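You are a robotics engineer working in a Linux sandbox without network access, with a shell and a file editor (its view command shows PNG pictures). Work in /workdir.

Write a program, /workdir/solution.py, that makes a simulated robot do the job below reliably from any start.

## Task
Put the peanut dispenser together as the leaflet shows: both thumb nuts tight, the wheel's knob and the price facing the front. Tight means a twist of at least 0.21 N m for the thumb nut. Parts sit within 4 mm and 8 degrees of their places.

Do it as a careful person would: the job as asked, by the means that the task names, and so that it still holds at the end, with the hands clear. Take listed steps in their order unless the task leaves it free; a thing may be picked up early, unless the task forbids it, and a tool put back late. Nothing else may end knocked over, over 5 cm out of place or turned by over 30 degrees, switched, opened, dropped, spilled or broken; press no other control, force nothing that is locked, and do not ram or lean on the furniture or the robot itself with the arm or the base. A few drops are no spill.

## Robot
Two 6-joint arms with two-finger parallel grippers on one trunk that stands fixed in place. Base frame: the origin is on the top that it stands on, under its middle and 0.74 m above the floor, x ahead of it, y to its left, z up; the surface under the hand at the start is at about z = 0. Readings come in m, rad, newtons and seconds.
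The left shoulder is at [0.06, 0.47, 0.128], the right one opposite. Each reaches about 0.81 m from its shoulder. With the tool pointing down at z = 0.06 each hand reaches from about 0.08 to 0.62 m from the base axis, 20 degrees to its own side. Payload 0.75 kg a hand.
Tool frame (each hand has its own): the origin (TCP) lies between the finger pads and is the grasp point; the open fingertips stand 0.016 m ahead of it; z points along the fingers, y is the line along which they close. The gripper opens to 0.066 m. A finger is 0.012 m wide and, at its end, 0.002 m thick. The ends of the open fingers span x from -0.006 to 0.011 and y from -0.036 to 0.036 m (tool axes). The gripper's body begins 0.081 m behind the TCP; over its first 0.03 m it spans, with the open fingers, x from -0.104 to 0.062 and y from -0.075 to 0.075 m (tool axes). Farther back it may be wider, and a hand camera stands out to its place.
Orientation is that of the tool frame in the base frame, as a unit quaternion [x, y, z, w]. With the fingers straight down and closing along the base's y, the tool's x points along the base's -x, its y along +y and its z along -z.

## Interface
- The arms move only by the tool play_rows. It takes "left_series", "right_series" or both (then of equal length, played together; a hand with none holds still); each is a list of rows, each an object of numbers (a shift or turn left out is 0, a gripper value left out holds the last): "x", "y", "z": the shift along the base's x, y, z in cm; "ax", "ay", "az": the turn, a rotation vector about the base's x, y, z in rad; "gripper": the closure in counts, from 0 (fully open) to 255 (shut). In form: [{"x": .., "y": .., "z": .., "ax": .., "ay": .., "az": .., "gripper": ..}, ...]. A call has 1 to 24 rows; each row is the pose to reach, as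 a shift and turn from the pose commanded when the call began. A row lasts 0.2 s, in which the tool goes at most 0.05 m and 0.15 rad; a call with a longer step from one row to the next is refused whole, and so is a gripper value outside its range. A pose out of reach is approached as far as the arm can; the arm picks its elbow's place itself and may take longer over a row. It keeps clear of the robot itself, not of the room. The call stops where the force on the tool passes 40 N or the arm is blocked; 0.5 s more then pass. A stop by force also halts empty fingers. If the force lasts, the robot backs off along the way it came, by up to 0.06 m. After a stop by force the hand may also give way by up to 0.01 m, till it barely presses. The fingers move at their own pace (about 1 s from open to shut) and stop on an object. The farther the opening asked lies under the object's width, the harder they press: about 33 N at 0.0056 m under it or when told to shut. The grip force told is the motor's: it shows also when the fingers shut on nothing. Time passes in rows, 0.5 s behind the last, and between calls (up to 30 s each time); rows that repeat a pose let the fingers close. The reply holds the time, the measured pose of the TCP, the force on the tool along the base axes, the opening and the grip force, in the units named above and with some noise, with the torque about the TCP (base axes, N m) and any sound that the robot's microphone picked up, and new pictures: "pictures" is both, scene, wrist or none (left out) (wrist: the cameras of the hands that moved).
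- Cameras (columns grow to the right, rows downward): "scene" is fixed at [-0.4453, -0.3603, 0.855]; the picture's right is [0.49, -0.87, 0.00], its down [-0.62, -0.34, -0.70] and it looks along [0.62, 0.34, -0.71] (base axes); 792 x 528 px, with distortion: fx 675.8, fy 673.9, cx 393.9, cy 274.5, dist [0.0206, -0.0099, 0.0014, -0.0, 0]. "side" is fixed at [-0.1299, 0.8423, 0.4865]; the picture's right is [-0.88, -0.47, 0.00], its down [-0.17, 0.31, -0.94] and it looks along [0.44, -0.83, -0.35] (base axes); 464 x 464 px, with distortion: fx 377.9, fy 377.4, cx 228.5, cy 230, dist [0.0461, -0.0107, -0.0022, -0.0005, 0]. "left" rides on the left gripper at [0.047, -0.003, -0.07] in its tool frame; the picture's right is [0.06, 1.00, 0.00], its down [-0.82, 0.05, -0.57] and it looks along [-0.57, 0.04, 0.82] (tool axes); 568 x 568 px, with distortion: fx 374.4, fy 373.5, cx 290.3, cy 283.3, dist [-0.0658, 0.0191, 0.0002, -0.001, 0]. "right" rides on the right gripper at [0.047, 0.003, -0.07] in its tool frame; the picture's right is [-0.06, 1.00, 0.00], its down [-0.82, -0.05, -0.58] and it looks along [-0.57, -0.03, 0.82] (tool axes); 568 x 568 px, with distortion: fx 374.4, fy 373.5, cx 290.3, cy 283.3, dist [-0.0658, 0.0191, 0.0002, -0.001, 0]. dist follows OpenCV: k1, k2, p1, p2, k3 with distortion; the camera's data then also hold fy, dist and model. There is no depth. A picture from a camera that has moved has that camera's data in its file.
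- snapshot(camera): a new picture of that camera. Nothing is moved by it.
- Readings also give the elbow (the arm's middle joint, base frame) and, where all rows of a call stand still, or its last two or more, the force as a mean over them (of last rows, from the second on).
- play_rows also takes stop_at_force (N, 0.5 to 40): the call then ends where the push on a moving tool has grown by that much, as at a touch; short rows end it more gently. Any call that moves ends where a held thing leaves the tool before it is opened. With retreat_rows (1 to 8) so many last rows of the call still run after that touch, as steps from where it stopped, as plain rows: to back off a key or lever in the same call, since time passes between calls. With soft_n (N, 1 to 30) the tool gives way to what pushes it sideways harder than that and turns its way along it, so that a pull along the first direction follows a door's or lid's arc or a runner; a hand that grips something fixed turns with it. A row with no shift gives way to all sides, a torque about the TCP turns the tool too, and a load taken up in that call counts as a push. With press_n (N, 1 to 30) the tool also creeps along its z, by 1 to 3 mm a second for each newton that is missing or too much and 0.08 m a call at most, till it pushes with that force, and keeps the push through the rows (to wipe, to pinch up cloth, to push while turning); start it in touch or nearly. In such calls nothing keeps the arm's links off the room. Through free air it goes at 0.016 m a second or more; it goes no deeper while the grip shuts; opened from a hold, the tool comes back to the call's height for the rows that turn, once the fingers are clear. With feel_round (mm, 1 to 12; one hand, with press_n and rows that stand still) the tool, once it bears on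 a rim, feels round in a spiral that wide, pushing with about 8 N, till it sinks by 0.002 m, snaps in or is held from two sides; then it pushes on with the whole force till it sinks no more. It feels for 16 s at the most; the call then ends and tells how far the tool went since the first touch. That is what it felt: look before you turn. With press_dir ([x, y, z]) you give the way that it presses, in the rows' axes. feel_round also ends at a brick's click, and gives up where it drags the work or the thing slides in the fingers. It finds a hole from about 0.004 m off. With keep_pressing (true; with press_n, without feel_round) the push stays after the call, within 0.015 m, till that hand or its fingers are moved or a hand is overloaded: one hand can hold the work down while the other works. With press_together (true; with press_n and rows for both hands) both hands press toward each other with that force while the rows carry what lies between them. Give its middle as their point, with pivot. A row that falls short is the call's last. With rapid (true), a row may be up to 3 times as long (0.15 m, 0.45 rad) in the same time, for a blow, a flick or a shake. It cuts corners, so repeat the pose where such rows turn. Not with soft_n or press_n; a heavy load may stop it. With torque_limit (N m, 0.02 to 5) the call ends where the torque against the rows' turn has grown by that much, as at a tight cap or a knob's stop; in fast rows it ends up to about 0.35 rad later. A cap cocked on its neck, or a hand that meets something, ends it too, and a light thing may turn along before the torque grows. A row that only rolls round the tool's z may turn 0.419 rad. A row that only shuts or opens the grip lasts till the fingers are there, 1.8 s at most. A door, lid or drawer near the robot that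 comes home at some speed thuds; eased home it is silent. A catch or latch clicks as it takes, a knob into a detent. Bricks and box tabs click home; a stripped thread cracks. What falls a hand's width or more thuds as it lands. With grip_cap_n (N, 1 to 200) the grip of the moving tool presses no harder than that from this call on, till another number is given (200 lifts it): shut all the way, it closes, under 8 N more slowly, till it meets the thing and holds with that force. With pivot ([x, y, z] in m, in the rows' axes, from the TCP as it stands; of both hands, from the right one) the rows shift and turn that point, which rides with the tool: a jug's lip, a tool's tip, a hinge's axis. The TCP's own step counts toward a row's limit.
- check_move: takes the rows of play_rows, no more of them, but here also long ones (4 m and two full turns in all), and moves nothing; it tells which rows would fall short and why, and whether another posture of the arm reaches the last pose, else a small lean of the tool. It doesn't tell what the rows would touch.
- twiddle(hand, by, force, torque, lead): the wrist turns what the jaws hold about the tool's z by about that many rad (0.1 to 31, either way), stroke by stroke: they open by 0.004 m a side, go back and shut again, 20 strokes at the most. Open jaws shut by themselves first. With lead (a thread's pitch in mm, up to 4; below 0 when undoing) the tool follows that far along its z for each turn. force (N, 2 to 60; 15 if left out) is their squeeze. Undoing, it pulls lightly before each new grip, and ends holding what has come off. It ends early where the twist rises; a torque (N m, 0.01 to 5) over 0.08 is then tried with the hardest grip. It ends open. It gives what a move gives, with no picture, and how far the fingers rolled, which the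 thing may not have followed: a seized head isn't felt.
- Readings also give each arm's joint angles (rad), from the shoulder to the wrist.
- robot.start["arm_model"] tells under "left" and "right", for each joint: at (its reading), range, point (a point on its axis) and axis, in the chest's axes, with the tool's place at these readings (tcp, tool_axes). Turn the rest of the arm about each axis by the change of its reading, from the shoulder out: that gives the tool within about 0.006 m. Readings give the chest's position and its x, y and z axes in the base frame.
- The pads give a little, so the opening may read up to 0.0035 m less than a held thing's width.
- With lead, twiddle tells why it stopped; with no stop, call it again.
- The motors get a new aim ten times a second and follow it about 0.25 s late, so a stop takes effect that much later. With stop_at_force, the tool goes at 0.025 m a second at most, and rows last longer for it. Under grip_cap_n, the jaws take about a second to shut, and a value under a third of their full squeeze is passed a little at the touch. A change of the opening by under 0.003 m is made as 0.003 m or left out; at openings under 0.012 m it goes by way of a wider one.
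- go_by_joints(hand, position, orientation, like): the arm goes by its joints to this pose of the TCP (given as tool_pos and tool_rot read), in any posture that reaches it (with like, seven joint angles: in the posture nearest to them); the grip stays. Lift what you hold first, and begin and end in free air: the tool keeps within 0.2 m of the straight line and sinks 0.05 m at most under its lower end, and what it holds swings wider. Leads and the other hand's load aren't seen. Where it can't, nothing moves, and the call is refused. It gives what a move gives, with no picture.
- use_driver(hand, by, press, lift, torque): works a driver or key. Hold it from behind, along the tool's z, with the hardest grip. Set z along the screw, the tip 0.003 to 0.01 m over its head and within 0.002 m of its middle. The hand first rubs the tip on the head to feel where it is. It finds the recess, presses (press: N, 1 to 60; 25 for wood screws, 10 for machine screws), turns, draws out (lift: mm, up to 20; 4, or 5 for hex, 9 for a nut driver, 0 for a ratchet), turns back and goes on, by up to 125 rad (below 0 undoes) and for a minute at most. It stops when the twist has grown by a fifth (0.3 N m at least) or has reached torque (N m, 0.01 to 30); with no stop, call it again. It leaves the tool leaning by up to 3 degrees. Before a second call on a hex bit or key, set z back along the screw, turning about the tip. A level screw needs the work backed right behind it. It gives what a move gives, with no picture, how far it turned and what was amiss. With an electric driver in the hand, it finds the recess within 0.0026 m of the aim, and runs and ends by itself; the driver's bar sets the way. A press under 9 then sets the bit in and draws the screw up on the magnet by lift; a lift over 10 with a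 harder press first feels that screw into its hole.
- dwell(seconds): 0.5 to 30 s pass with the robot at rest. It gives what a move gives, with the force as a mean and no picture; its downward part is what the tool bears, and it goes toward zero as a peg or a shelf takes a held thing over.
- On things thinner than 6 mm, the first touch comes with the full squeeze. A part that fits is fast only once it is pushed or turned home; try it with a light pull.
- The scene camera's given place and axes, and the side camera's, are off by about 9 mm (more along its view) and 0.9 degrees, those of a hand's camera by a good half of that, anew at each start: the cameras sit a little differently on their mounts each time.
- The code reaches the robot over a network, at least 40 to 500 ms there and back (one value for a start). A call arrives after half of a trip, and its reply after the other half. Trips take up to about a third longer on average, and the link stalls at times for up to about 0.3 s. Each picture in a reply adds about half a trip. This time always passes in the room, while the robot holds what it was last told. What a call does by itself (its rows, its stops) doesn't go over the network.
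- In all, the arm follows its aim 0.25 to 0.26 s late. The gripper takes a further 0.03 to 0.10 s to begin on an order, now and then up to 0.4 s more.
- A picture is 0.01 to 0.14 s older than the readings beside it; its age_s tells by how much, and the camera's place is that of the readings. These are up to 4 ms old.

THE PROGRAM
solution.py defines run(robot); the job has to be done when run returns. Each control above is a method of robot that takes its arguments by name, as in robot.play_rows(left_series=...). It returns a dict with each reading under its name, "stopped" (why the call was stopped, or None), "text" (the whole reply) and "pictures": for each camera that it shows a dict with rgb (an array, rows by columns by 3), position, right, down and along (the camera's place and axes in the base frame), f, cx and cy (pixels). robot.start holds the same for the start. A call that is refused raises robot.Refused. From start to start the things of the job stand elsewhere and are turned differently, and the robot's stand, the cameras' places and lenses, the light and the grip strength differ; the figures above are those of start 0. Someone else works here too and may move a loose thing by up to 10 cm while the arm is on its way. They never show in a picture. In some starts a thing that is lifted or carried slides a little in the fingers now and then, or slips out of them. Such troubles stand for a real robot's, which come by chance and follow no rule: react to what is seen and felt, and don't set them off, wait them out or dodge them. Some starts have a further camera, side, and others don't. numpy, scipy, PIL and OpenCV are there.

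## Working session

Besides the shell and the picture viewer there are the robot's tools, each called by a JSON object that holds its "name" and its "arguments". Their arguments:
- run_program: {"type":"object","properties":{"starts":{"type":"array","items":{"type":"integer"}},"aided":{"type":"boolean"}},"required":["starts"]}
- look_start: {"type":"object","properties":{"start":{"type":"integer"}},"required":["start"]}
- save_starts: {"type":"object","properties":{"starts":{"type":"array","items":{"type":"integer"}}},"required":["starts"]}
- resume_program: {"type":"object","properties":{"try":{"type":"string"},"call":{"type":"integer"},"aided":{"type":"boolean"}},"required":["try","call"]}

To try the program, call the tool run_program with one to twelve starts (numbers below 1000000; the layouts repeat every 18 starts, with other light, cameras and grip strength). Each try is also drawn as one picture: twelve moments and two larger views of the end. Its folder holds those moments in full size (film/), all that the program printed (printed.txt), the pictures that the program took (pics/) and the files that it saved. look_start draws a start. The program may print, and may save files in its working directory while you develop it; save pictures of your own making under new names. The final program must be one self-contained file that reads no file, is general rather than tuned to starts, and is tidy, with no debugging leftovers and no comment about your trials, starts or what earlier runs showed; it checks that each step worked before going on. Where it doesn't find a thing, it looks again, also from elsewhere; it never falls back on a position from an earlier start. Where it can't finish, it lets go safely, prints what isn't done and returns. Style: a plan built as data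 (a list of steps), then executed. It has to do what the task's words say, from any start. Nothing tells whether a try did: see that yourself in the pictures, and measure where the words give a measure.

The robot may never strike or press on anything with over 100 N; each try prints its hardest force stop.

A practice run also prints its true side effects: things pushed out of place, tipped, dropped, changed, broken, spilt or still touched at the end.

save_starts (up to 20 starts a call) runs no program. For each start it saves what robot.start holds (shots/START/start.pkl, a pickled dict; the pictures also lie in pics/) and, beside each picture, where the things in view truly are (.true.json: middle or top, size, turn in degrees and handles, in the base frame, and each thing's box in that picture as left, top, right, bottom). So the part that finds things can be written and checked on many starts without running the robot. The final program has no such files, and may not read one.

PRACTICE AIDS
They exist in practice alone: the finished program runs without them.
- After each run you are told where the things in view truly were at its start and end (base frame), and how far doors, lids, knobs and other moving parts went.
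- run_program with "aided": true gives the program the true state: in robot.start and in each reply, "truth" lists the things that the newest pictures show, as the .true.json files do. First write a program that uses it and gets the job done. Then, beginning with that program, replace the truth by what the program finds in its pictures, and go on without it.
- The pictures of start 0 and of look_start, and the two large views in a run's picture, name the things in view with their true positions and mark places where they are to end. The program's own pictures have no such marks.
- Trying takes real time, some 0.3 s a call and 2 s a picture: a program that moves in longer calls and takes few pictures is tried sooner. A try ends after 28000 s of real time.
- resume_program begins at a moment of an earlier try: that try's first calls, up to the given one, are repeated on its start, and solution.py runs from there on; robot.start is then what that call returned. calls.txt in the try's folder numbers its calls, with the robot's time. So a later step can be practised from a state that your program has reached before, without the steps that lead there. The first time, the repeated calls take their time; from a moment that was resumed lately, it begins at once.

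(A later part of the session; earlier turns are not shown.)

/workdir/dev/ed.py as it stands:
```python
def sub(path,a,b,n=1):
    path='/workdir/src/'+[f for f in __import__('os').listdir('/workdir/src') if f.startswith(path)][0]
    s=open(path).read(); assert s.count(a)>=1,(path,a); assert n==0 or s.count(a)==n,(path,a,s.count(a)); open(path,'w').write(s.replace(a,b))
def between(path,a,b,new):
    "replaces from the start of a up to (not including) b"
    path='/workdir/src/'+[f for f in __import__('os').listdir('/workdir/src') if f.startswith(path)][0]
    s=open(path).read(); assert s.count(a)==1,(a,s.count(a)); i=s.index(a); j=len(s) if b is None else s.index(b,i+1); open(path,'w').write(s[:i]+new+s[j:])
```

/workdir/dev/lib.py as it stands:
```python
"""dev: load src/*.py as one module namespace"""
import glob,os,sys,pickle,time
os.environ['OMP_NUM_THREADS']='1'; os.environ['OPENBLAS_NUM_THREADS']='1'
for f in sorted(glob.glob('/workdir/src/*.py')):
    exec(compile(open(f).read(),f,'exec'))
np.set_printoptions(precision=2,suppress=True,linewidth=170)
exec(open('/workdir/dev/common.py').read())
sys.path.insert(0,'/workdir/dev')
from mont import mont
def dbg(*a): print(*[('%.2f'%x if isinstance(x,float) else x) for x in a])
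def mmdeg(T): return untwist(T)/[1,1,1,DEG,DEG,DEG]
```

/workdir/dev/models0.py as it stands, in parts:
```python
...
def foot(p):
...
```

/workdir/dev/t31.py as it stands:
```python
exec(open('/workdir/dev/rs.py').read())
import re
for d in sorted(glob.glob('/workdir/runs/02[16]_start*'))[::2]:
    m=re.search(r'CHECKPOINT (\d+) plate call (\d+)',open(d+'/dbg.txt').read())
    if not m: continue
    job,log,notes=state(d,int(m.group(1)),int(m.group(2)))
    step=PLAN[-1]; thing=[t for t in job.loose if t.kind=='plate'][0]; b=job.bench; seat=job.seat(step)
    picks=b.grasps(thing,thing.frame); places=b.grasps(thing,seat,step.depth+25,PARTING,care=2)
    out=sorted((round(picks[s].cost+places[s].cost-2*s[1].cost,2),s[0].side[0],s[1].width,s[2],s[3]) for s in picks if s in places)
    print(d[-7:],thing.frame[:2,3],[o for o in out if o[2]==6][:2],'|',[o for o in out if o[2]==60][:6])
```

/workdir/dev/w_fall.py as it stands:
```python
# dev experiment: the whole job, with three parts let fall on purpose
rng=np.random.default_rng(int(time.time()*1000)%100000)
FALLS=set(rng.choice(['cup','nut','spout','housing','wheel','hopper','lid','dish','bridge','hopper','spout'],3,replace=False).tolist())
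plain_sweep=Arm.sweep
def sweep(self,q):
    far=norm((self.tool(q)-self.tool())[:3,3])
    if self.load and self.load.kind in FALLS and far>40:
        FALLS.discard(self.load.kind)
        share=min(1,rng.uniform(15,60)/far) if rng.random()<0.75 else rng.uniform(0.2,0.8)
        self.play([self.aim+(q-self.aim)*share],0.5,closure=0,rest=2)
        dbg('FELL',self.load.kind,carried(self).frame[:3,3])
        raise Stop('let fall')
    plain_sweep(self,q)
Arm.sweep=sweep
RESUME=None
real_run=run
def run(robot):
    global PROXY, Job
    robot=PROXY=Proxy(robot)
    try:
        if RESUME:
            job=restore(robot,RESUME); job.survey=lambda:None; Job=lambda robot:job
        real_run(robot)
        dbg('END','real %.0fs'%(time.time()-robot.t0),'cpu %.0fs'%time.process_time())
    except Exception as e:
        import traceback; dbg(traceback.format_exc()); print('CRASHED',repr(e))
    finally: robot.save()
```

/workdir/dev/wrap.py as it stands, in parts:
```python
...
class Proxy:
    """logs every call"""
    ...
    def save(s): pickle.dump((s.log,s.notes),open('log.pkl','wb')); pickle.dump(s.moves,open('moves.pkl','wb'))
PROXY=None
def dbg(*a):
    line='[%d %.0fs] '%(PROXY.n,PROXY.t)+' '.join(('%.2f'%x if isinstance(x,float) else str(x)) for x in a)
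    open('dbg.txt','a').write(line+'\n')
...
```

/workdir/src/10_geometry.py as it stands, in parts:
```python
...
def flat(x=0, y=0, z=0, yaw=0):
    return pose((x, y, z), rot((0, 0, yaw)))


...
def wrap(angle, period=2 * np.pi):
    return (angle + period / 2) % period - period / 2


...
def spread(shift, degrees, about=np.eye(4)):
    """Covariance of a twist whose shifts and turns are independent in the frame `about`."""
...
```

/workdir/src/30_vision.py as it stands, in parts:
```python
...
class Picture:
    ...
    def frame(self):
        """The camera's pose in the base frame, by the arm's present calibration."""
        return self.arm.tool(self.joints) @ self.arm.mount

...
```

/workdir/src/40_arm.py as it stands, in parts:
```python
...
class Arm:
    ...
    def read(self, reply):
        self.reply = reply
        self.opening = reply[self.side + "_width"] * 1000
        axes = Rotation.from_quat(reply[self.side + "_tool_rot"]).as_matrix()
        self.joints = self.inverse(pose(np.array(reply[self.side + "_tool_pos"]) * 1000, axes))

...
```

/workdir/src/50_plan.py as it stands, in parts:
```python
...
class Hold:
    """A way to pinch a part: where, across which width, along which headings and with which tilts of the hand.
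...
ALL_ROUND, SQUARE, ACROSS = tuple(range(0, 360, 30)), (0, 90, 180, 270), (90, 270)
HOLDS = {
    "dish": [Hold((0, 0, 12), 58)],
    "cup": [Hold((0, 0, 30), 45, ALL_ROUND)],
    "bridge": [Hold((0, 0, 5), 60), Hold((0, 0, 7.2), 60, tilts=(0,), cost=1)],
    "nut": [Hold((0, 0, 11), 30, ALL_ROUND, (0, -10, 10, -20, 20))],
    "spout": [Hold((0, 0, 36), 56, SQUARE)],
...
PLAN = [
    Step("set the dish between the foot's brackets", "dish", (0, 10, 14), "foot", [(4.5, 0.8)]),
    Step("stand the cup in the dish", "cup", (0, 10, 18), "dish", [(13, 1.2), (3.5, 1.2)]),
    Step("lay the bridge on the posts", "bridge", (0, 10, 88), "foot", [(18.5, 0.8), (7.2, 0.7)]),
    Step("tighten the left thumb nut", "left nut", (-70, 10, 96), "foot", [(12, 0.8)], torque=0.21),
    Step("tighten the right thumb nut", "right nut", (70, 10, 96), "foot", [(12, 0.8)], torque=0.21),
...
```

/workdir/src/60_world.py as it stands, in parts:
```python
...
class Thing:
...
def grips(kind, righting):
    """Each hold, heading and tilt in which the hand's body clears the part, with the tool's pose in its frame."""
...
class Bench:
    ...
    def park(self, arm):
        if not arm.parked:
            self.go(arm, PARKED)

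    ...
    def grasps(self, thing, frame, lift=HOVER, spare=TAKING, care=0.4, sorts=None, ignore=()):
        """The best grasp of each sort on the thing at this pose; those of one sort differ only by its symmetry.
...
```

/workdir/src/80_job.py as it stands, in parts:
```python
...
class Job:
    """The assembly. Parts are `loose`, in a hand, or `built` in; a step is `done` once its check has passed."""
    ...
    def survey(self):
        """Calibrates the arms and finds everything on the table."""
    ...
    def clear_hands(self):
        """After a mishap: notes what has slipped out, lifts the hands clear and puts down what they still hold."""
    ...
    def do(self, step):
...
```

```bash
cd /workdir && cat src/20_shapes.py
```

```text
# ---------------------------------------------------------------- solid models

def box(xs, ys, zs):
    return np.array(list(product(xs, ys, zs)), float)


def rect(a, b, z):
    return np.array([(a, b, z), (-a, b, z), (-a, -b, z), (a, -b, z)], float)


def ring(radius, z, x=0, y=0):
    angles = np.arange(24) * np.pi / 12
    return np.c_[x + radius * np.cos(angles), y + radius * np.sin(angles), np.full(24, z)]


def rod(radius, bottom, top, x=0, y=0):
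    return np.r_[ring(radius, bottom, x, y), ring(radius, top, x, y)]


def sides(*loops):
    """The four walls that lie between these rectangles."""
    return [np.concatenate([loop[[i, i - 1]] for loop in loops]) for i in range(4)]


def walls(a, b, bottom, top, thick):
    return sides(*(rect(a - t, b - t, z) for t in (0, thick) for z in (bottom, top)))


def rounded(corners, radius):
    steps = np.arange(4) * np.pi / 6
    octant = np.array([(np.cos(u) * np.cos(v), np.sin(u) * np.cos(v), np.sin(v))
                       for v in steps[:3] for u in steps] + [(0, 0, 1)])
    middle = corners.mean(0)
    return np.concatenate([c + np.sign(c - middle) * radius * (octant - 1) for c in corners])


def along(a, b, step):
    """Points on the line from a to b, each followed by the line's direction."""
    count = max(1, int(norm(b - a) / step))
    shares = (np.arange(count)[:, None] + 0.5) / count
    return np.c_[a + (b - a) * shares, np.tile((b - a) / norm(b - a), (count, 1))]


class Shape:
    """A union of convex solids, with the edges and drawn outlines that a camera can see on it.

    The `cloud` is a sparse set of points all over it. A `yellow` shape's edges part yellow from other colours.
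    """

    def __init__(self, solids, outlines=(), step=1.5, yellow=False):
        self.solids, self.planes, self.yellow = solids, [], yellow
        rows = []
        for corners in solids:
            hull = ConvexHull(corners)
            faces = hull.equations
            self.planes.append(faces[np.unique(faces.round(4) + 0.0, axis=0, return_index=True)[1]])
            for f, k in np.ndindex(hull.neighbors.shape):
                g = hull.neighbors[f, k]
                if g > f and faces[f, :3] @ faces[g, :3] < 0.9995:
                    line = along(*corners[np.delete(hull.simplices[f], k)], step)
                    rows.append(np.c_[line, np.tile(np.r_[faces[f, :3], faces[g, :3]], (len(line), 1))])
        rows = np.concatenate(rows)
        rows = [rows[self.is_edge(*np.split(rows, 4, axis=1))]]
        for loop in outlines:
            for a, b in zip(loop, np.roll(loop, 1, axis=0)):
                rows.append(np.pad(along(a, b, step), ((0, 0), (0, 6))))
        self.points, self.tangents, self.side_a, self.side_b = np.split(np.concatenate(rows), 4, axis=1)
        self.smooth = (self.side_a * self.side_b).sum(1) > 0.83
        self.hull = ConvexHull(np.concatenate(solids))
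        self.low, self.high = self.hull.min_bound, self.hull.max_bound
        self.middle = (self.low + self.high) / 2
        points = np.r_[self.hull.points[self.hull.vertices], self.points]
        self.cloud = points[np.unique(points // 14, axis=0, return_index=True)[1]]

    def distance(self, points):
        """A close lower bound on how far the points are from the shape."""
        bounds = [np.maximum((points @ planes[:, :3].T + planes[:, 3]).max(1),
                             norm(points - points.clip(solid.min(0), solid.max(0)), axis=1))
                  for solid, planes in zip(self.solids, self.planes)]
        return np.min(bounds, axis=0)

    def inside(self, points):
        return np.any([(points @ p[:, :3].T + p[:, 3]).max(1) < 1e-6 for p in self.planes], axis=0)

    def is_edge(self, points, tangents, side_a, side_b):
        """Tells the edges of the union from the seams between its solids."""
        out = (side_a + side_b) / norm(side_a + side_b, axis=1, keepdims=True)
        across = np.cross(tangents, out)
        filled = sum(self.inside(points + 0.2 * (np.cos(a) * out + np.sin(a) * across)).astype(int)
                     for a in (np.arange(12) + 0.27) * np.pi / 6)
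        smooth = (side_a * side_b).sum(1) > 0.83
        return np.where(smooth, ~self.inside(points + 0.2 * out), (filled != 6) & (filled < 11))

    def hides(self, points, eye, margin=-0.05):
        """Which of the points have a solid between them and the eye."""
        hidden = np.zeros(len(points), bool)
        for planes in self.planes:
            near = points @ planes[:, :3].T + planes[:, 3] - margin
            far = planes[:, :3] @ eye + planes[:, 3] - margin
            cross = near / np.where(near == far, 1e-9, near - far)
            enter = np.where(near > 0, np.where(far > 0, 2, cross), 0).max(1)
            leave = np.where((near <= 0) & (far > 0), cross, 1).min(1)
            hidden |= enter < leave
        return hidden

    def edges(self, eye):
        """The edge points that are seen from the eye, and their tangents."""
        sight = eye - self.points
        grazing = (sight * self.side_a).sum(1) * (sight * self.side_b).sum(1) < 0
        index = np.flatnonzero(~self.smooth | grazing)
        lifted = self.points[index] + 0.3 * sight[index] / norm(sight[index], axis=1, keepdims=True)
        index = index[~self.hides(lifted, eye)]
        return self.points[index], self.tangents[index]


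BOTH = (-1, 1)


def foot_shape():
    solids = [rounded(box((-100, 100), (-70, 70), (2, 14)), 3.5)]
    for s in BOTH:
        solids += [rod(9, 14, 88, 70 * s, 10), rod(3.9, 88, 106.7, 70 * s, 10),
                   box((51 * s, 53.8 * s), (-22.8, 42.8), (14, 18.5))]
        solids += [box((20 * s, 51 * s), (10 + 30 * t, 10 + 32.8 * t), (14, 18.5)) for t in BOTH]
    return Shape(solids + [wall + (-62, -54, 0) for wall in walls(35.8, 8.8, 14, 25.4, 5.1)])


def dish_shape():
    rim = sides(*(rect(a, b, z) for a, b in ((50, 29), (47.1, 23.6)) for z in (0, 18)))
    dividers = [box((23.6 * s, 27.1 * s), (-23.6, 23.6), (4, 18)) for s in BOTH]
    return Shape(rim + dividers + [box((-47.1, 47.1), (-23.6, 23.6), (0, 4))])


def bridge_shape():
    arms = [box((29.9 * s, 85 * s), (-14.9, 14.9), (0, 8)) for s in BOTH]
    return Shape(walls(29.9, 29.9, 0, 8, 5.3) + arms, [ring(4.7, 8, 70 * s) for s in BOTH])


def spout_shape():
    funnel = sides(rect(24, 24, 27), rect(21.7, 21.7, 27), rect(16.3, 16.3, 0), rect(13.5, 13.5, 0))
    return Shape(walls(28, 28, 26, 42, 3.3) + walls(25, 25, 26, 29, 3.3) + funnel)


def housing_shape():
    solids = [box((28 * s, 24.8 * s), (-28, 28), (8.5, 50)) for s in BOTH]
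    solids += [box((-24.8, 24.8), (28 * s, 24.8 * s), (8.5, 30)) for s in BOTH]
    cheek = ((24.8, 30), (4.9, 30), (4.9, 46), (8, 50), (24.8, 50))
    solids += [np.array([(x * s, y * t, z) for x, z in cheek for y in (24.8, 28)]) for s in BOTH for t in BOTH]
    return Shape(solids + walls(24.9, 24.9, 0, 8.5, 3.9))


def wheel_shape():
    """The axle runs along y, with the knob at its negative end."""
    rounds = [rod(14.3, -47.3, -38.3), rod(4, -38.3, 31.4), rod(7, -22.3, 22.3)]
    vanes = [apply(turn(y=k * 60 * DEG), box((-19, 19), (-19.2, 19.2), (-1.5, 1.5))) for k in range(3)]
    return Shape([solid + (0, 0, 17.2) for solid in [apply(turn(x=-90 * DEG), r) for r in rounds] + vanes])


def hopper_shape():
    profile = ((60, 108), (60, 48), (28, 16))
    faces = [np.array([(x * u, y * s, z) for x, z in profile for u in BOTH for y in (25, 28)]) for s in BOTH]
    ends = [np.array([((x - t) * s, y, z) for x, z in profile[k:k + 2] for t in (0, 3) for y in (-25, 25)])
            for s in BOTH for k in (0, 1)]
    labels = [np.array([(x, 28 * s, z) for x, z in ((-40, 63.7), (40, 63.7), (40, 91.4), (-40, 91.4))]) for s in BOTH]
    return Shape(faces + ends + walls(28, 28, 8, 16, 3.2) + walls(24.9, 24.9, 0, 8.5, 3.9), labels)


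def lid_shape():
    return Shape([rounded(box((-61, 61), (-29, 29), (8, 12)), 1.2), box((-56, 56), (-24, 24), (0, 8)),
                  rod(7.5, 12, 21.5), rod(11.4, 21.5, 33.2)])


def board_shape():
    rests = [box((41 * s, 51 * s), (-52, 8), (6, 18)) for s in BOTH]
    return Shape([box((-100, 100), (-62.5, 62.5), (0, 6)), box((-40, 40), (38, 57), (6, 18))] + rests)


def leaflet_shape():
    panel = apply(pose((125, -96.5, 0), rot((60 * DEG, 0, 0))), rect(50, 35, 0) + (0, 51, 0))
    return Shape([np.r_[rect(210, 96, 0), box((-210, 210), (57, 60), [265])]], [panel], step=4)


SHAPES = {
    "foot": foot_shape(),
    "dish": dish_shape(),
    "cup": Shape([np.r_[ring(21, 2), ring(22.5, 40)]], [ring(21.5, 40)]),
    "bridge": bridge_shape(),
    "nut": Shape([rod(14.8, 5, 15), rod(8, 0, 5)], [ring(4.1, 0), ring(4.1, 15)]),
    "spout": spout_shape(),
    "housing": housing_shape(),
    "wheel": wheel_shape(),
    "hopper": hopper_shape(),
    "lid": lid_shape(),
    "plate": Shape([rounded(box((-30, 30), (-3, 3), (0, 42)), 1.5)], step=1, yellow=True),
    "board": board_shape(),
    "case": Shape([box((-100, 100), (-75, 75), (0, 130))], [rect(100, 24, 130)], step=4),
    "leaflet": leaflet_shape(),
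    "arm base": Shape([rod(104, 0, 22), rod(66, 22, 160), box((-210, -60), (-50, 50), (0, 50))], step=4),
    "arm's berth": Shape([rod(132, 0, 45), rod(92, 45, 200)], step=20),
    "mast": Shape([rod(51, 0, 42), rod(38, 42, 85), np.r_[ring(26, 70), ring(30, 600, -150)]], step=4),
}


class Fingers:
    """The two fingers in the tool frame at a given opening: their outline and the view they block."""

    OUTLINE = np.array([[(-2, 0, 16), (-17, 4.2, -26)], [(-2, 0, 16), (7.8, 0, 16)], [(7.8, 2, 16), (16.6, 19.8, -26)]])
    BODY = np.array([(-2, 0, 16), (7.8, 0, 16), (7.8, 2, 16), (-2, 2, 16), (-27, 7, -54), (-22, 28, -54),
                     (30, 5.6, -42), (20, 26.5, -42), (34, 7, -54), (33, 29, -50), (33, 7, -62), (33, 29, -62)])

    yellow = False

    def __init__(self, opening):
        self.opening = opening

    def side(self, points, sign):
        return (points + (0, self.opening / 2, 0)) * (1, sign, 1)

    def edges(self, eye):
        lines = np.concatenate([along(*self.side(ends, s), 1.2)[1:] for s in BOTH for ends in self.OUTLINE])
        return lines[:, :3], lines[:, 3:]

    def bodies(self):
        return [self.side(self.BODY, s) for s in BOTH]
```

```bash
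cd /workdir && cat > /tmp/e.py <<'EOF'
exec(open('dev/ed.py').read())
between('10', "def wrap(angle", "def spread(", "")
EOF
python /tmp/e.py; grep -n "wrap\b\|blend" dev/common.py dev/wrap.py dev/lib.py dev/w_fall.py | head; cat > dev/w_plate.py <<'EOF'

def run(robot):
    global PROXY
    robot=PROXY=Proxy(robot)
    try:
        job=Job(robot); job.survey()
        steps={s.name:s for s in PLAN}
        for name in ('dish','bridge'):
            for _ in range(3):
                try: job.do(steps[name]); break
                except Trouble as e: dbg('TROUBLE',e); job.clear_hands()
        for s in PLAN[:-1]:
            if s.name not in job.built:
                job.bench.things.append(Thing(s.kind,job.foot.frame@flat(*s.seat)))
        step=steps['plate']
        variants=[((270,),(30,),True),((270,),(40,),False),((90,),(-40,-50),False),((270,),(30,),False)]*2
        for k,(h,t,tight) in enumerate([(ACROSS,(30,40,50,-30,-40,-50),False)]+variants):
            HOLDS['plate']=[Hold((0,0,32),60,h,t,edge_on=tight)]; grips.cache_clear()
            dbg('VARIANT',h,t,tight)
            if 'plate' in job.built:
                thing=job.built['plate']
                if not job.bench.grasps(thing,thing.frame): dbg('  infeasible'); continue
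                job.built.pop('plate'); job.done.discard('plate'); job.loose.append(thing)
            try: job.do(step); dbg('DONE')
            except Trouble as e:
                dbg('TROUBLE',e); job.clear_hands()
        for arm in job.arms: job.bench.park(arm)
    except Exception as e:
        import traceback; dbg(traceback.format_exc()); print('CRASHED',repr(e))
    finally: robot.save()
EOF
python dev/build.py dev/w_plate.py; python dev/t31.py
```

```text
2168 lines
start37 [446.36 197.41] [(np.float64(1.53), 'l', 6, 40, 180), (np.float64(1.58), 'l', 6, 30, 180)] | [(np.float64(0.86), 'l', 60, 30, 270), (np.float64(2.02), 'l', 60, 20, 270)]
start39 [336.12 183.42] [(np.float64(1.58), 'l', 6, 30, 180), (np.float64(1.91), 'l', 6, 40, 180)] | [(np.float64(0.95), 'l', 60, 30, 270), (np.float64(1.08), 'l', 60, -40, 90), (np.float64(1.27), 'l', 60, -50, 90), (np.float64(1.92), 'l', 60, 20, 270), (np.float64(2.21), 'l', 60, 40, 270), (np.float64(2.29), 'l', 60, -30, 90)]
start41 [457.64 209.  ] [(np.float64(1.42), 'l', 6, -40, 0), (np.float64(1.42), 'l', 6, 40, 180)] | [(np.float64(0.77), 'l', 60, 30, 270), (np.float64(1.0), 'l', 60, -40, 90), (np.float64(1.0), 'l', 60, 40, 270), (np.float64(1.25), 'l', 60, -50, 90), (np.float64(1.25), 'l', 60, 50, 270), (np.float64(1.43), 'l', 60, 20, 270)]
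start43 [405.51 188.23] [(np.float64(1.53), 'l', 6, 30, 180), (np.float64(1.59), 'l', 6, -40, 0)] | [(np.float64(0.8), 'l', 60, 30, 270), (np.float64(1.0), 'l', 60, -40, 90), (np.float64(1.0), 'l', 60, 40, 270), (np.float64(1.74), 'l', 60, 20, 270), (np.float64(2.28), 'l', 60, -30, 90)]
start45 [482.22 255.29] [(np.float64(1.58), 'l', 6, -40, 0), (np.float64(1.58), 'l', 6, 40, 180)] | [(np.float64(0.83), 'l', 60, 30, 270), (np.float64(1.0), 'l', 60, -40, 90), (np.float64(1.0), 'l', 60, 40, 270)]
start47 [393.39 175.21] [(np.float64(1.53), 'l', 6, 30, 180), (np.float64(1.7), 'l', 6, 40, 180)] | [(np.float64(1.0), 'l', 60, 30, 270), (np.float64(1.09), 'l', 60, 40, 270), (np.float64(1.14), 'l', 60, -40, 90), (np.float64(1.25), 'l', 60, 50, 270), (np.float64(1.29), 'l', 60, -50, 90), (np.float64(2.24), 'l', 60, 20, 270)]
start61 [404.31 189.45] [(np.float64(1.53), 'l', 6, 30, 180), (np.float64(1.57), 'l', 6, -40, 0)] | [(np.float64(0.78), 'l', 60, 30, 270), (np.float64(1.0), 'l', 60, -40, 90), (np.float64(1.0), 'l', 60, 40, 270), (np.float64(1.59), 'l', 60, 20, 270), (np.float64(2.22), 'l', 60, -30, 90)]
start63 [481.45 256.58] [(np.float64(1.5), 'l', 6, 40, 180), (np.float64(1.53), 'l', 6, 30, 180)] | [(np.float64(0.79), 'l', 60, 30, 270), (np.float64(1.0), 'l', 60, -40, 90), (np.float64(1.0), 'l', 60, 40, 270), (np.float64(1.79), 'l', 60, 20, 270), (np.float64(2.19), 'l', 60, -30, 90)]
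start65 [393.01 175.94] [(np.float64(1.55), 'l', 6, 30, 180), (np.float64(1.64), 'l', 6, 40, 180)] | [(np.float64(1.05), 'l', 60, 30, 270), (np.float64(1.09), 'l', 60, 40, 270), (np.float64(1.13), 'l', 60, -40, 90), (np.float64(1.25), 'l', 60, 50, 270), (np.float64(1.28), 'l', 60, -50, 90), (np.float64(2.17), 'l', 60, 20, 270)]
start67 [487.59 336.75] [(np.float64(1.44), 'l', 6, -40, 0), (np.float64(1.44), 'l', 6, 40, 180)] | [(np.float64(1.09), 'l', 60, 30, 270), (np.float64(1.71), 'l', 60, 20, 270)]
start69 [379.43 210.14] [(np.float64(1.51), 'l', 6, 40, 180), (np.float64(1.62), 'l', 6, 30, 180)] | [(np.float64(0.84), 'l', 60, 30, 270), (np.float64(1.0), 'l', 60, -40, 90), (np.float64(1.0), 'l', 60, 40, 270), (np.float64(1.25), 'l', 60, -50, 90), (np.float64(1.25), 'l', 60, 50, 270), (np.float64(1.76), 'l', 60, 20, 270)]
start71 [316.19 176.76] [(np.float64(1.52), 'l', 6, 30, 180), (np.float64(1.82), 'l', 6, -40, 0)] | [(np.float64(0.99), 'l', 60, 30, 270), (np.float64(1.09), 'l', 60, -40, 90), (np.float64(1.77), 'l', 60, 20, 270), (np.float64(1.81), 'l', 60, 40, 270), (np.float64(1.88), 'l', 60, -50, 90), (np.float64(2.29), 'l', 60, -30, 90)]
```

{"name": "run_program", "arguments": {"starts": [37,41,70,72,67,71]}}

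```text
start 37: the program ran to its end; ended at 699 s after 428 calls; force stops 0; side effects: none; picture: runs/027_start37/film.png
truly, at the start (base frame, m): catch dish middle [0.179, 0.127, 0.009], turned -137.0 degrees; measuring cup middle [0.219, -0.208, 0.02], turned 114.0 degrees; dispenser bridge middle [0.379, 0.223, 0.022], turned -112.0 degrees; price plate middle [0.443, 0.196, 0.03], turned -112.0 degrees; dispenser spout middle [0.141, -0.214, 0.021], turned -86.0 degrees; wheel housing middle [0.269, -0.385, 0.025], turned 130.0 degrees; paddle wheel middle [0.312, -0.212, 0.017], turned 157.0 degrees; clear hopper middle [0.468, -0.127, 0.054], turned 90.0 degrees; hopper lid middle [0.42, -0.344, 0.017], turned -142.0 degrees; thumb nut middle [0.184, 0.022, 0.008], turned -22.0 degrees; thumb nut middle [0.2, -0.074, 0.008], turned 35.0 degrees; dispenser foot middle [0.33, -0.03, 0.054], turned -90.0 degrees; peanut case middle [0.605, -0.36, 0.065], turned -95.0 degrees; drying board middle [0.4, 0.214, 0.009], turned -112.0 degrees
truly, at the end (base frame, m): catch dish middle [0.34, -0.03, 0.023], turned 90.0 degrees; measuring cup middle [0.219, -0.208, 0.02], turned 114.0 degrees; dispenser bridge middle [0.341, -0.031, 0.092], turned -90.0 degrees; price plate middle [0.258, 0.098, 0.003], turned 2.0 degrees; dispenser spout middle [0.141, -0.214, 0.021], turned -86.0 degrees; wheel housing middle [0.269, -0.385, 0.025], turned 130.0 degrees; paddle wheel middle [0.312, -0.212, 0.017], turned 157.0 degrees; clear hopper middle [0.468, -0.127, 0.054], turned 90.0 degrees; hopper lid middle [0.42, -0.344, 0.017], turned -142.0 degrees; thumb nut middle [0.184, 0.022, 0.008], turned -22.0 degrees; thumb nut middle [0.2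, -0.074, 0.008], turned 35.0 degrees; dispenser foot middle [0.33, -0.03, 0.054], turned -90.0 degrees; drying board middle [0.399, 0.215, 0.009], turned -112.0 degrees; dispenser leaflet middle [0.636, 0.292, 0.133], turned -93.0 degrees; peanut case middle [0.605, -0.36, 0.065], turned -95.0 degrees
CRASHED Trouble('the plate is not where it was')

start 41: the program ran to its end; ended at 1348 s after 1033 calls; force stops 0; side effects: none; picture: runs/027_start41/film.png
truly, at the start (base frame, m): catch dish middle [0.264, 0.258, 0.009], turned 171.0 degrees; measuring cup middle [0.261, 0.13, 0.02], turned 178.0 degrees; dispenser bridge middle [0.385, 0.203, 0.022], turned -84.0 degrees; price plate middle [0.454, 0.211, 0.03], turned -84.0 degrees; dispenser spout middle [0.136, -0.289, 0.021], turned 27.0 degrees; wheel housing middle [0.455, -0.318, 0.025], turned -148.0 degrees; paddle wheel middle [0.265, -0.224, 0.017], turned 51.0 degrees; clear hopper middle [0.345, -0.412, 0.054], turned -94.0 degrees; hopper lid middle [0.495, -0.152, 0.017], turned -45.0 degrees; thumb nut middle [0.213, -0.003, 0.008], turned -2.0 degrees; thumb nut middle [0.154, -0.093, 0.008], turned 176.0 degrees; drying board middle [0.407, 0.205, 0.009], turned -84.0 degrees; dispenser foot middle [0.33, -0.03, 0.054], turned -90.0 degrees; dispenser leaflet middle [0.605, 0.148, 0.133], turned -91.0 degrees; peanut case middle [0.605, -0.36, 0.065], turned -95.0 degrees
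truly, at the end (base frame, m): catch dish middle [0.339, -0.029, 0.023], turned 90.0 degrees; measuring cup middle [0.261, 0.13, 0.02], turned 178.0 degrees; dispenser bridge middle [0.339, -0.029, 0.092], turned -90.0 degrees; price plate middle [0.199, 0.036, 0.003], turned 0.0 degrees; dispenser spout middle [0.136, -0.289, 0.021], turned 27.0 degrees; wheel housing middle [0.455, -0.318, 0.025], turned -148.0 degrees; paddle wheel middle [0.265, -0.224, 0.017], turned 51.0 degrees; clear hopper middle [0.345, -0.412, 0.054], turned -94.0 degrees; hopper lid middle [0.495, -0.152, 0.017], turned -45.0 degrees; thumb nut middle [0.213, -0.003, 0.008], turned -2.0 degrees; thumb nut middle [0.154, -0.093, 0.008], turned 176.0 degrees; drying board middle [0.407, 0.205, 0.009], turned -84.0 degrees; peanut case middle [0.605, -0.36, 0.065], turned -95.0 degrees

start 70: the program ran to its end; ended at 1701 s after 895 calls; force stops 0; side effects: none; picture: runs/027_start70/film.png
truly, at the start (base frame, m): catch dish middle [0.098, 0.092, 0.009], turned 171.0 degrees; measuring cup middle [0.151, -0.298, 0.02], turned 48.0 degrees; dispenser bridge middle [0.278, 0.2, 0.022], turned -61.0 degrees; price plate middle [0.339, 0.234, 0.03], turned -61.0 degrees; dispenser spout middle [0.436, -0.191, 0.021], turned -26.0 degrees; wheel housing middle [0.207, -0.377, 0.025], turned 86.0 degrees; paddle wheel middle [0.141, -0.191, 0.017], turned -75.0 degrees; clear hopper middle [0.388, -0.35, 0.054], turned -100.0 degrees; hopper lid middle [0.363, -0.519, 0.017], turned -74.0 degrees; thumb nut middle [0.135, 0.002, 0.008], turned -100.0 degrees; thumb nut middle [0.124, -0.116, 0.008], turned 90.0 degrees; dispenser foot middle [0.28, -0.08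, 0.054], turned -90.0 degrees; drying board middle [0.297, 0.211, 0.009], turned -61.0 degrees; peanut case middle [0.555, -0.41, 0.065], turned -95.0 degrees; dispenser leaflet middle [0.56, 0.186, 0.133], turned -102.0 degrees
truly, at the end (base frame, m): catch dish middle [0.29, -0.08, 0.023], turned 90.0 degrees; measuring cup middle [0.151, -0.298, 0.02], turned 48.0 degrees; dispenser bridge middle [0.29, -0.081, 0.092], turned 90.0 degrees; price plate middle [0.242, -0.019, 0.032], turned -90.0 degrees; dispenser spout middle [0.436, -0.191, 0.021], turned -26.0 degrees; wheel housing middle [0.207, -0.377, 0.025], turned 86.0 degrees; paddle wheel middle [0.141, -0.191, 0.017], turned -75.0 degrees; clear hopper middle [0.388, -0.35, 0.054], turned -100.0 degrees; hopper lid middle [0.363, -0.519, 0.017], turned -74.0 degrees; thumb nut middle [0.135, 0.002, 0.008], turned -100.0 degrees; thumb nut middle [0.124, -0.116, 0.008], turned 90.0 degrees; peanut case middle [0.555, -0.41, 0.065], turned -95.0 degrees; drying board middle [0.298, 0.211, 0.009], turned -61.0 degrees

start 72: the program ran to its end; ended at 801 s after 452 calls; force stops 0; side effects: none; picture: runs/027_start72/film.png
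truly, at the start (base frame, m): catch dish middle [0.112, 0.116, 0.009], turned -136.0 degrees; measuring cup middle [0.151, -0.255, 0.02], turned 17.0 degrees; dispenser bridge middle [0.286, 0.174, 0.022], turned -92.0 degrees; price plate middle [0.356, 0.171, 0.03], turned -92.0 degrees; dispenser spout middle [0.509, -0.112, 0.021], turned 99.0 degrees; wheel housing middle [0.038, -0.282, 0.025], turned -108.0 degrees; paddle wheel middle [0.297, -0.225, 0.017], turned 101.0 degrees; clear hopper middle [0.386, -0.381, 0.054], turned 68.0 degrees; hopper lid middle [0.213, -0.414, 0.017], turned -53.0 degrees; thumb nut middle [0.119, -0.015, 0.008], turned 30.0 degrees; thumb nut middle [0.138, -0.18, 0.008], turned 104.0 degrees; dispenser foot middle [0.28, -0.08, 0.054], turned -90.0 degrees; peanut case middle [0.555, -0.41, 0.065], turned -95.0 degrees; drying board middle [0.308, 0.173, 0.009], turned -92.0 degrees; dispenser leaflet middle [0.553, 0.233, 0.133], turned -109.0 degrees
truly, at the end (base frame, m): catch dish middle [0.29, -0.079, 0.023], turned -90.0 degrees; measuring cup middle [0.151, -0.255, 0.02], turned 17.0 degrees; dispenser bridge middle [0.29, -0.079, 0.092], turned -90.0 degrees; price plate middle [0.157, 0.046, 0.003], turned -44.0 degrees; dispenser spout middle [0.509, -0.112, 0.021], turned 99.0 degrees; wheel housing middle [0.038, -0.282, 0.025], turned -108.0 degrees; paddle wheel middle [0.297, -0.225, 0.017], turned 101.0 degrees; clear hopper middle [0.386, -0.381, 0.054], turned 68.0 degrees; hopper lid middle [0.213, -0.414, 0.017], turned -53.0 degrees; thumb nut middle [0.119, -0.015, 0.008], turned 30.0 degrees; thumb nut middle [0.138, -0.18, 0.008], turned 104.0 degrees; peanut case middle [0.555, -0.41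, 0.065], turned -95.0 degrees; dispenser leaflet middle [0.553, 0.233, 0.133], turned -109.0 degrees; drying board middle [0.308, 0.174, 0.009], turned -92.0 degrees

start 67: the program ran to its end; ended at 755 s after 472 calls; force stops 0; side effects: none; picture: runs/027_start67/film.png
truly, at the start (base frame, m): catch dish middle [0.24, 0.3, 0.009], turned -135.0 degrees; measuring cup middle [0.132, 0.101, 0.02], turned -96.0 degrees; dispenser bridge middle [0.424, 0.333, 0.022], turned -92.0 degrees; price plate middle [0.494, 0.33, 0.03], turned -92.0 degrees; dispenser spout middle [0.265, -0.121, 0.021], turned -100.0 degrees; wheel housing middle [0.152, -0.294, 0.025], turned 3.0 degrees; paddle wheel middle [0.414, -0.101, 0.017], turned -58.0 degrees; clear hopper middle [0.438, -0.267, 0.054], turned -48.0 degrees; hopper lid middle [0.32, -0.346, 0.017], turned -80.0 degrees; thumb nut middle [0.202, 0.091, 0.008], turned -70.0 degrees; thumb nut middle [0.173, 0.001, 0.008], turned -1.0 degrees; dispenser foot middle [0.33, 0.07, 0.054], turned -90.0 degrees; drying board middle [0.447, 0.332, 0.009], turned -92.0 degrees; peanut case middle [0.605, -0.26, 0.065], turned -95.0 degrees
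truly, at the end (base frame, m): catch dish middle [0.341, 0.069, 0.023], turned -90.0 degrees; measuring cup middle [0.132, 0.101, 0.02], turned -96.0 degrees; dispenser bridge middle [0.34, 0.069, 0.092], turned -90.0 degrees; price plate middle [0.217, 0.188, 0.003], turned -46.0 degrees; dispenser spout middle [0.265, -0.121, 0.021], turned -100.0 degrees; wheel housing middle [0.152, -0.294, 0.025], turned 3.0 degrees; paddle wheel middle [0.414, -0.101, 0.017], turned -58.0 degrees; clear hopper middle [0.438, -0.267, 0.054], turned -48.0 degrees; hopper lid middle [0.32, -0.346, 0.017], turned -80.0 degrees; thumb nut middle [0.202, 0.091, 0.008], turned -70.0 degrees; thumb nut middle [0.173, 0.001, 0.008], turned -1.0 degrees; drying board middle [0.447, 0.332, 0.009], turned -92.0 degrees

start 71: the program ran to its end; ended at 912 s after 560 calls; force stops 0; side effects: none; picture: runs/027_start71/film.png
truly, at the start (base frame, m): catch dish middle [0.073, 0.206, 0.009], turned 136.0 degrees; measuring cup middle [0.144, -0.004, 0.02], turned -89.0 degrees; dispenser bridge middle [0.245, 0.19, 0.022], turned -104.0 degrees; price plate middle [0.313, 0.173, 0.03], turned -104.0 degrees; dispenser spout middle [0.115, -0.313, 0.021], turned -24.0 degrees; wheel housing middle [0.305, -0.34, 0.025], turned -101.0 degrees; paddle wheel middle [0.268, -0.229, 0.017], turned -91.0 degrees; clear hopper middle [0.413, -0.316, 0.054], turned -100.0 degrees; hopper lid middle [0.24, -0.497, 0.017], turned 3.0 degrees; thumb nut middle [0.138, -0.079, 0.008], turned 25.0 degrees; thumb nut middle [0.115, -0.136, 0.008], turned 13.0 degrees; peanut case middle [0.555, -0.41, 0.065], turned -95.0 degrees; dispenser leaflet middle [0.6,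 0.171, 0.133], turned -88.0 degrees; drying board middle [0.267, 0.185, 0.009], turned -104.0 degrees; dispenser foot middle [0.28, -0.08, 0.054], turned -90.0 degrees
truly, at the end (base frame, m): catch dish middle [0.29, -0.079, 0.023], turned 90.0 degrees; measuring cup middle [0.144, -0.004, 0.02], turned -89.0 degrees; dispenser bridge middle [0.29, -0.08, 0.092], turned -90.0 degrees; price plate middle [0.187, -0.022, 0.003], turned -86.0 degrees; dispenser spout middle [0.115, -0.313, 0.021], turned -24.0 degrees; wheel housing middle [0.305, -0.34, 0.025], turned -101.0 degrees; paddle wheel middle [0.268, -0.229, 0.017], turned -91.0 degrees; clear hopper middle [0.413, -0.316, 0.054], turned -100.0 degrees; hopper lid middle [0.24, -0.497, 0.017], turned 3.0 degrees; thumb nut middle [0.138, -0.079, 0.008], turned 25.0 degrees; thumb nut middle [0.115, -0.136, 0.008], turned 13.0 degrees; peanut case middle [0.555, -0.41, 0.065], turned -95.0 degrees; drying board middle [0.267, 0.186, 0.009], turned -104.0 degrees
```

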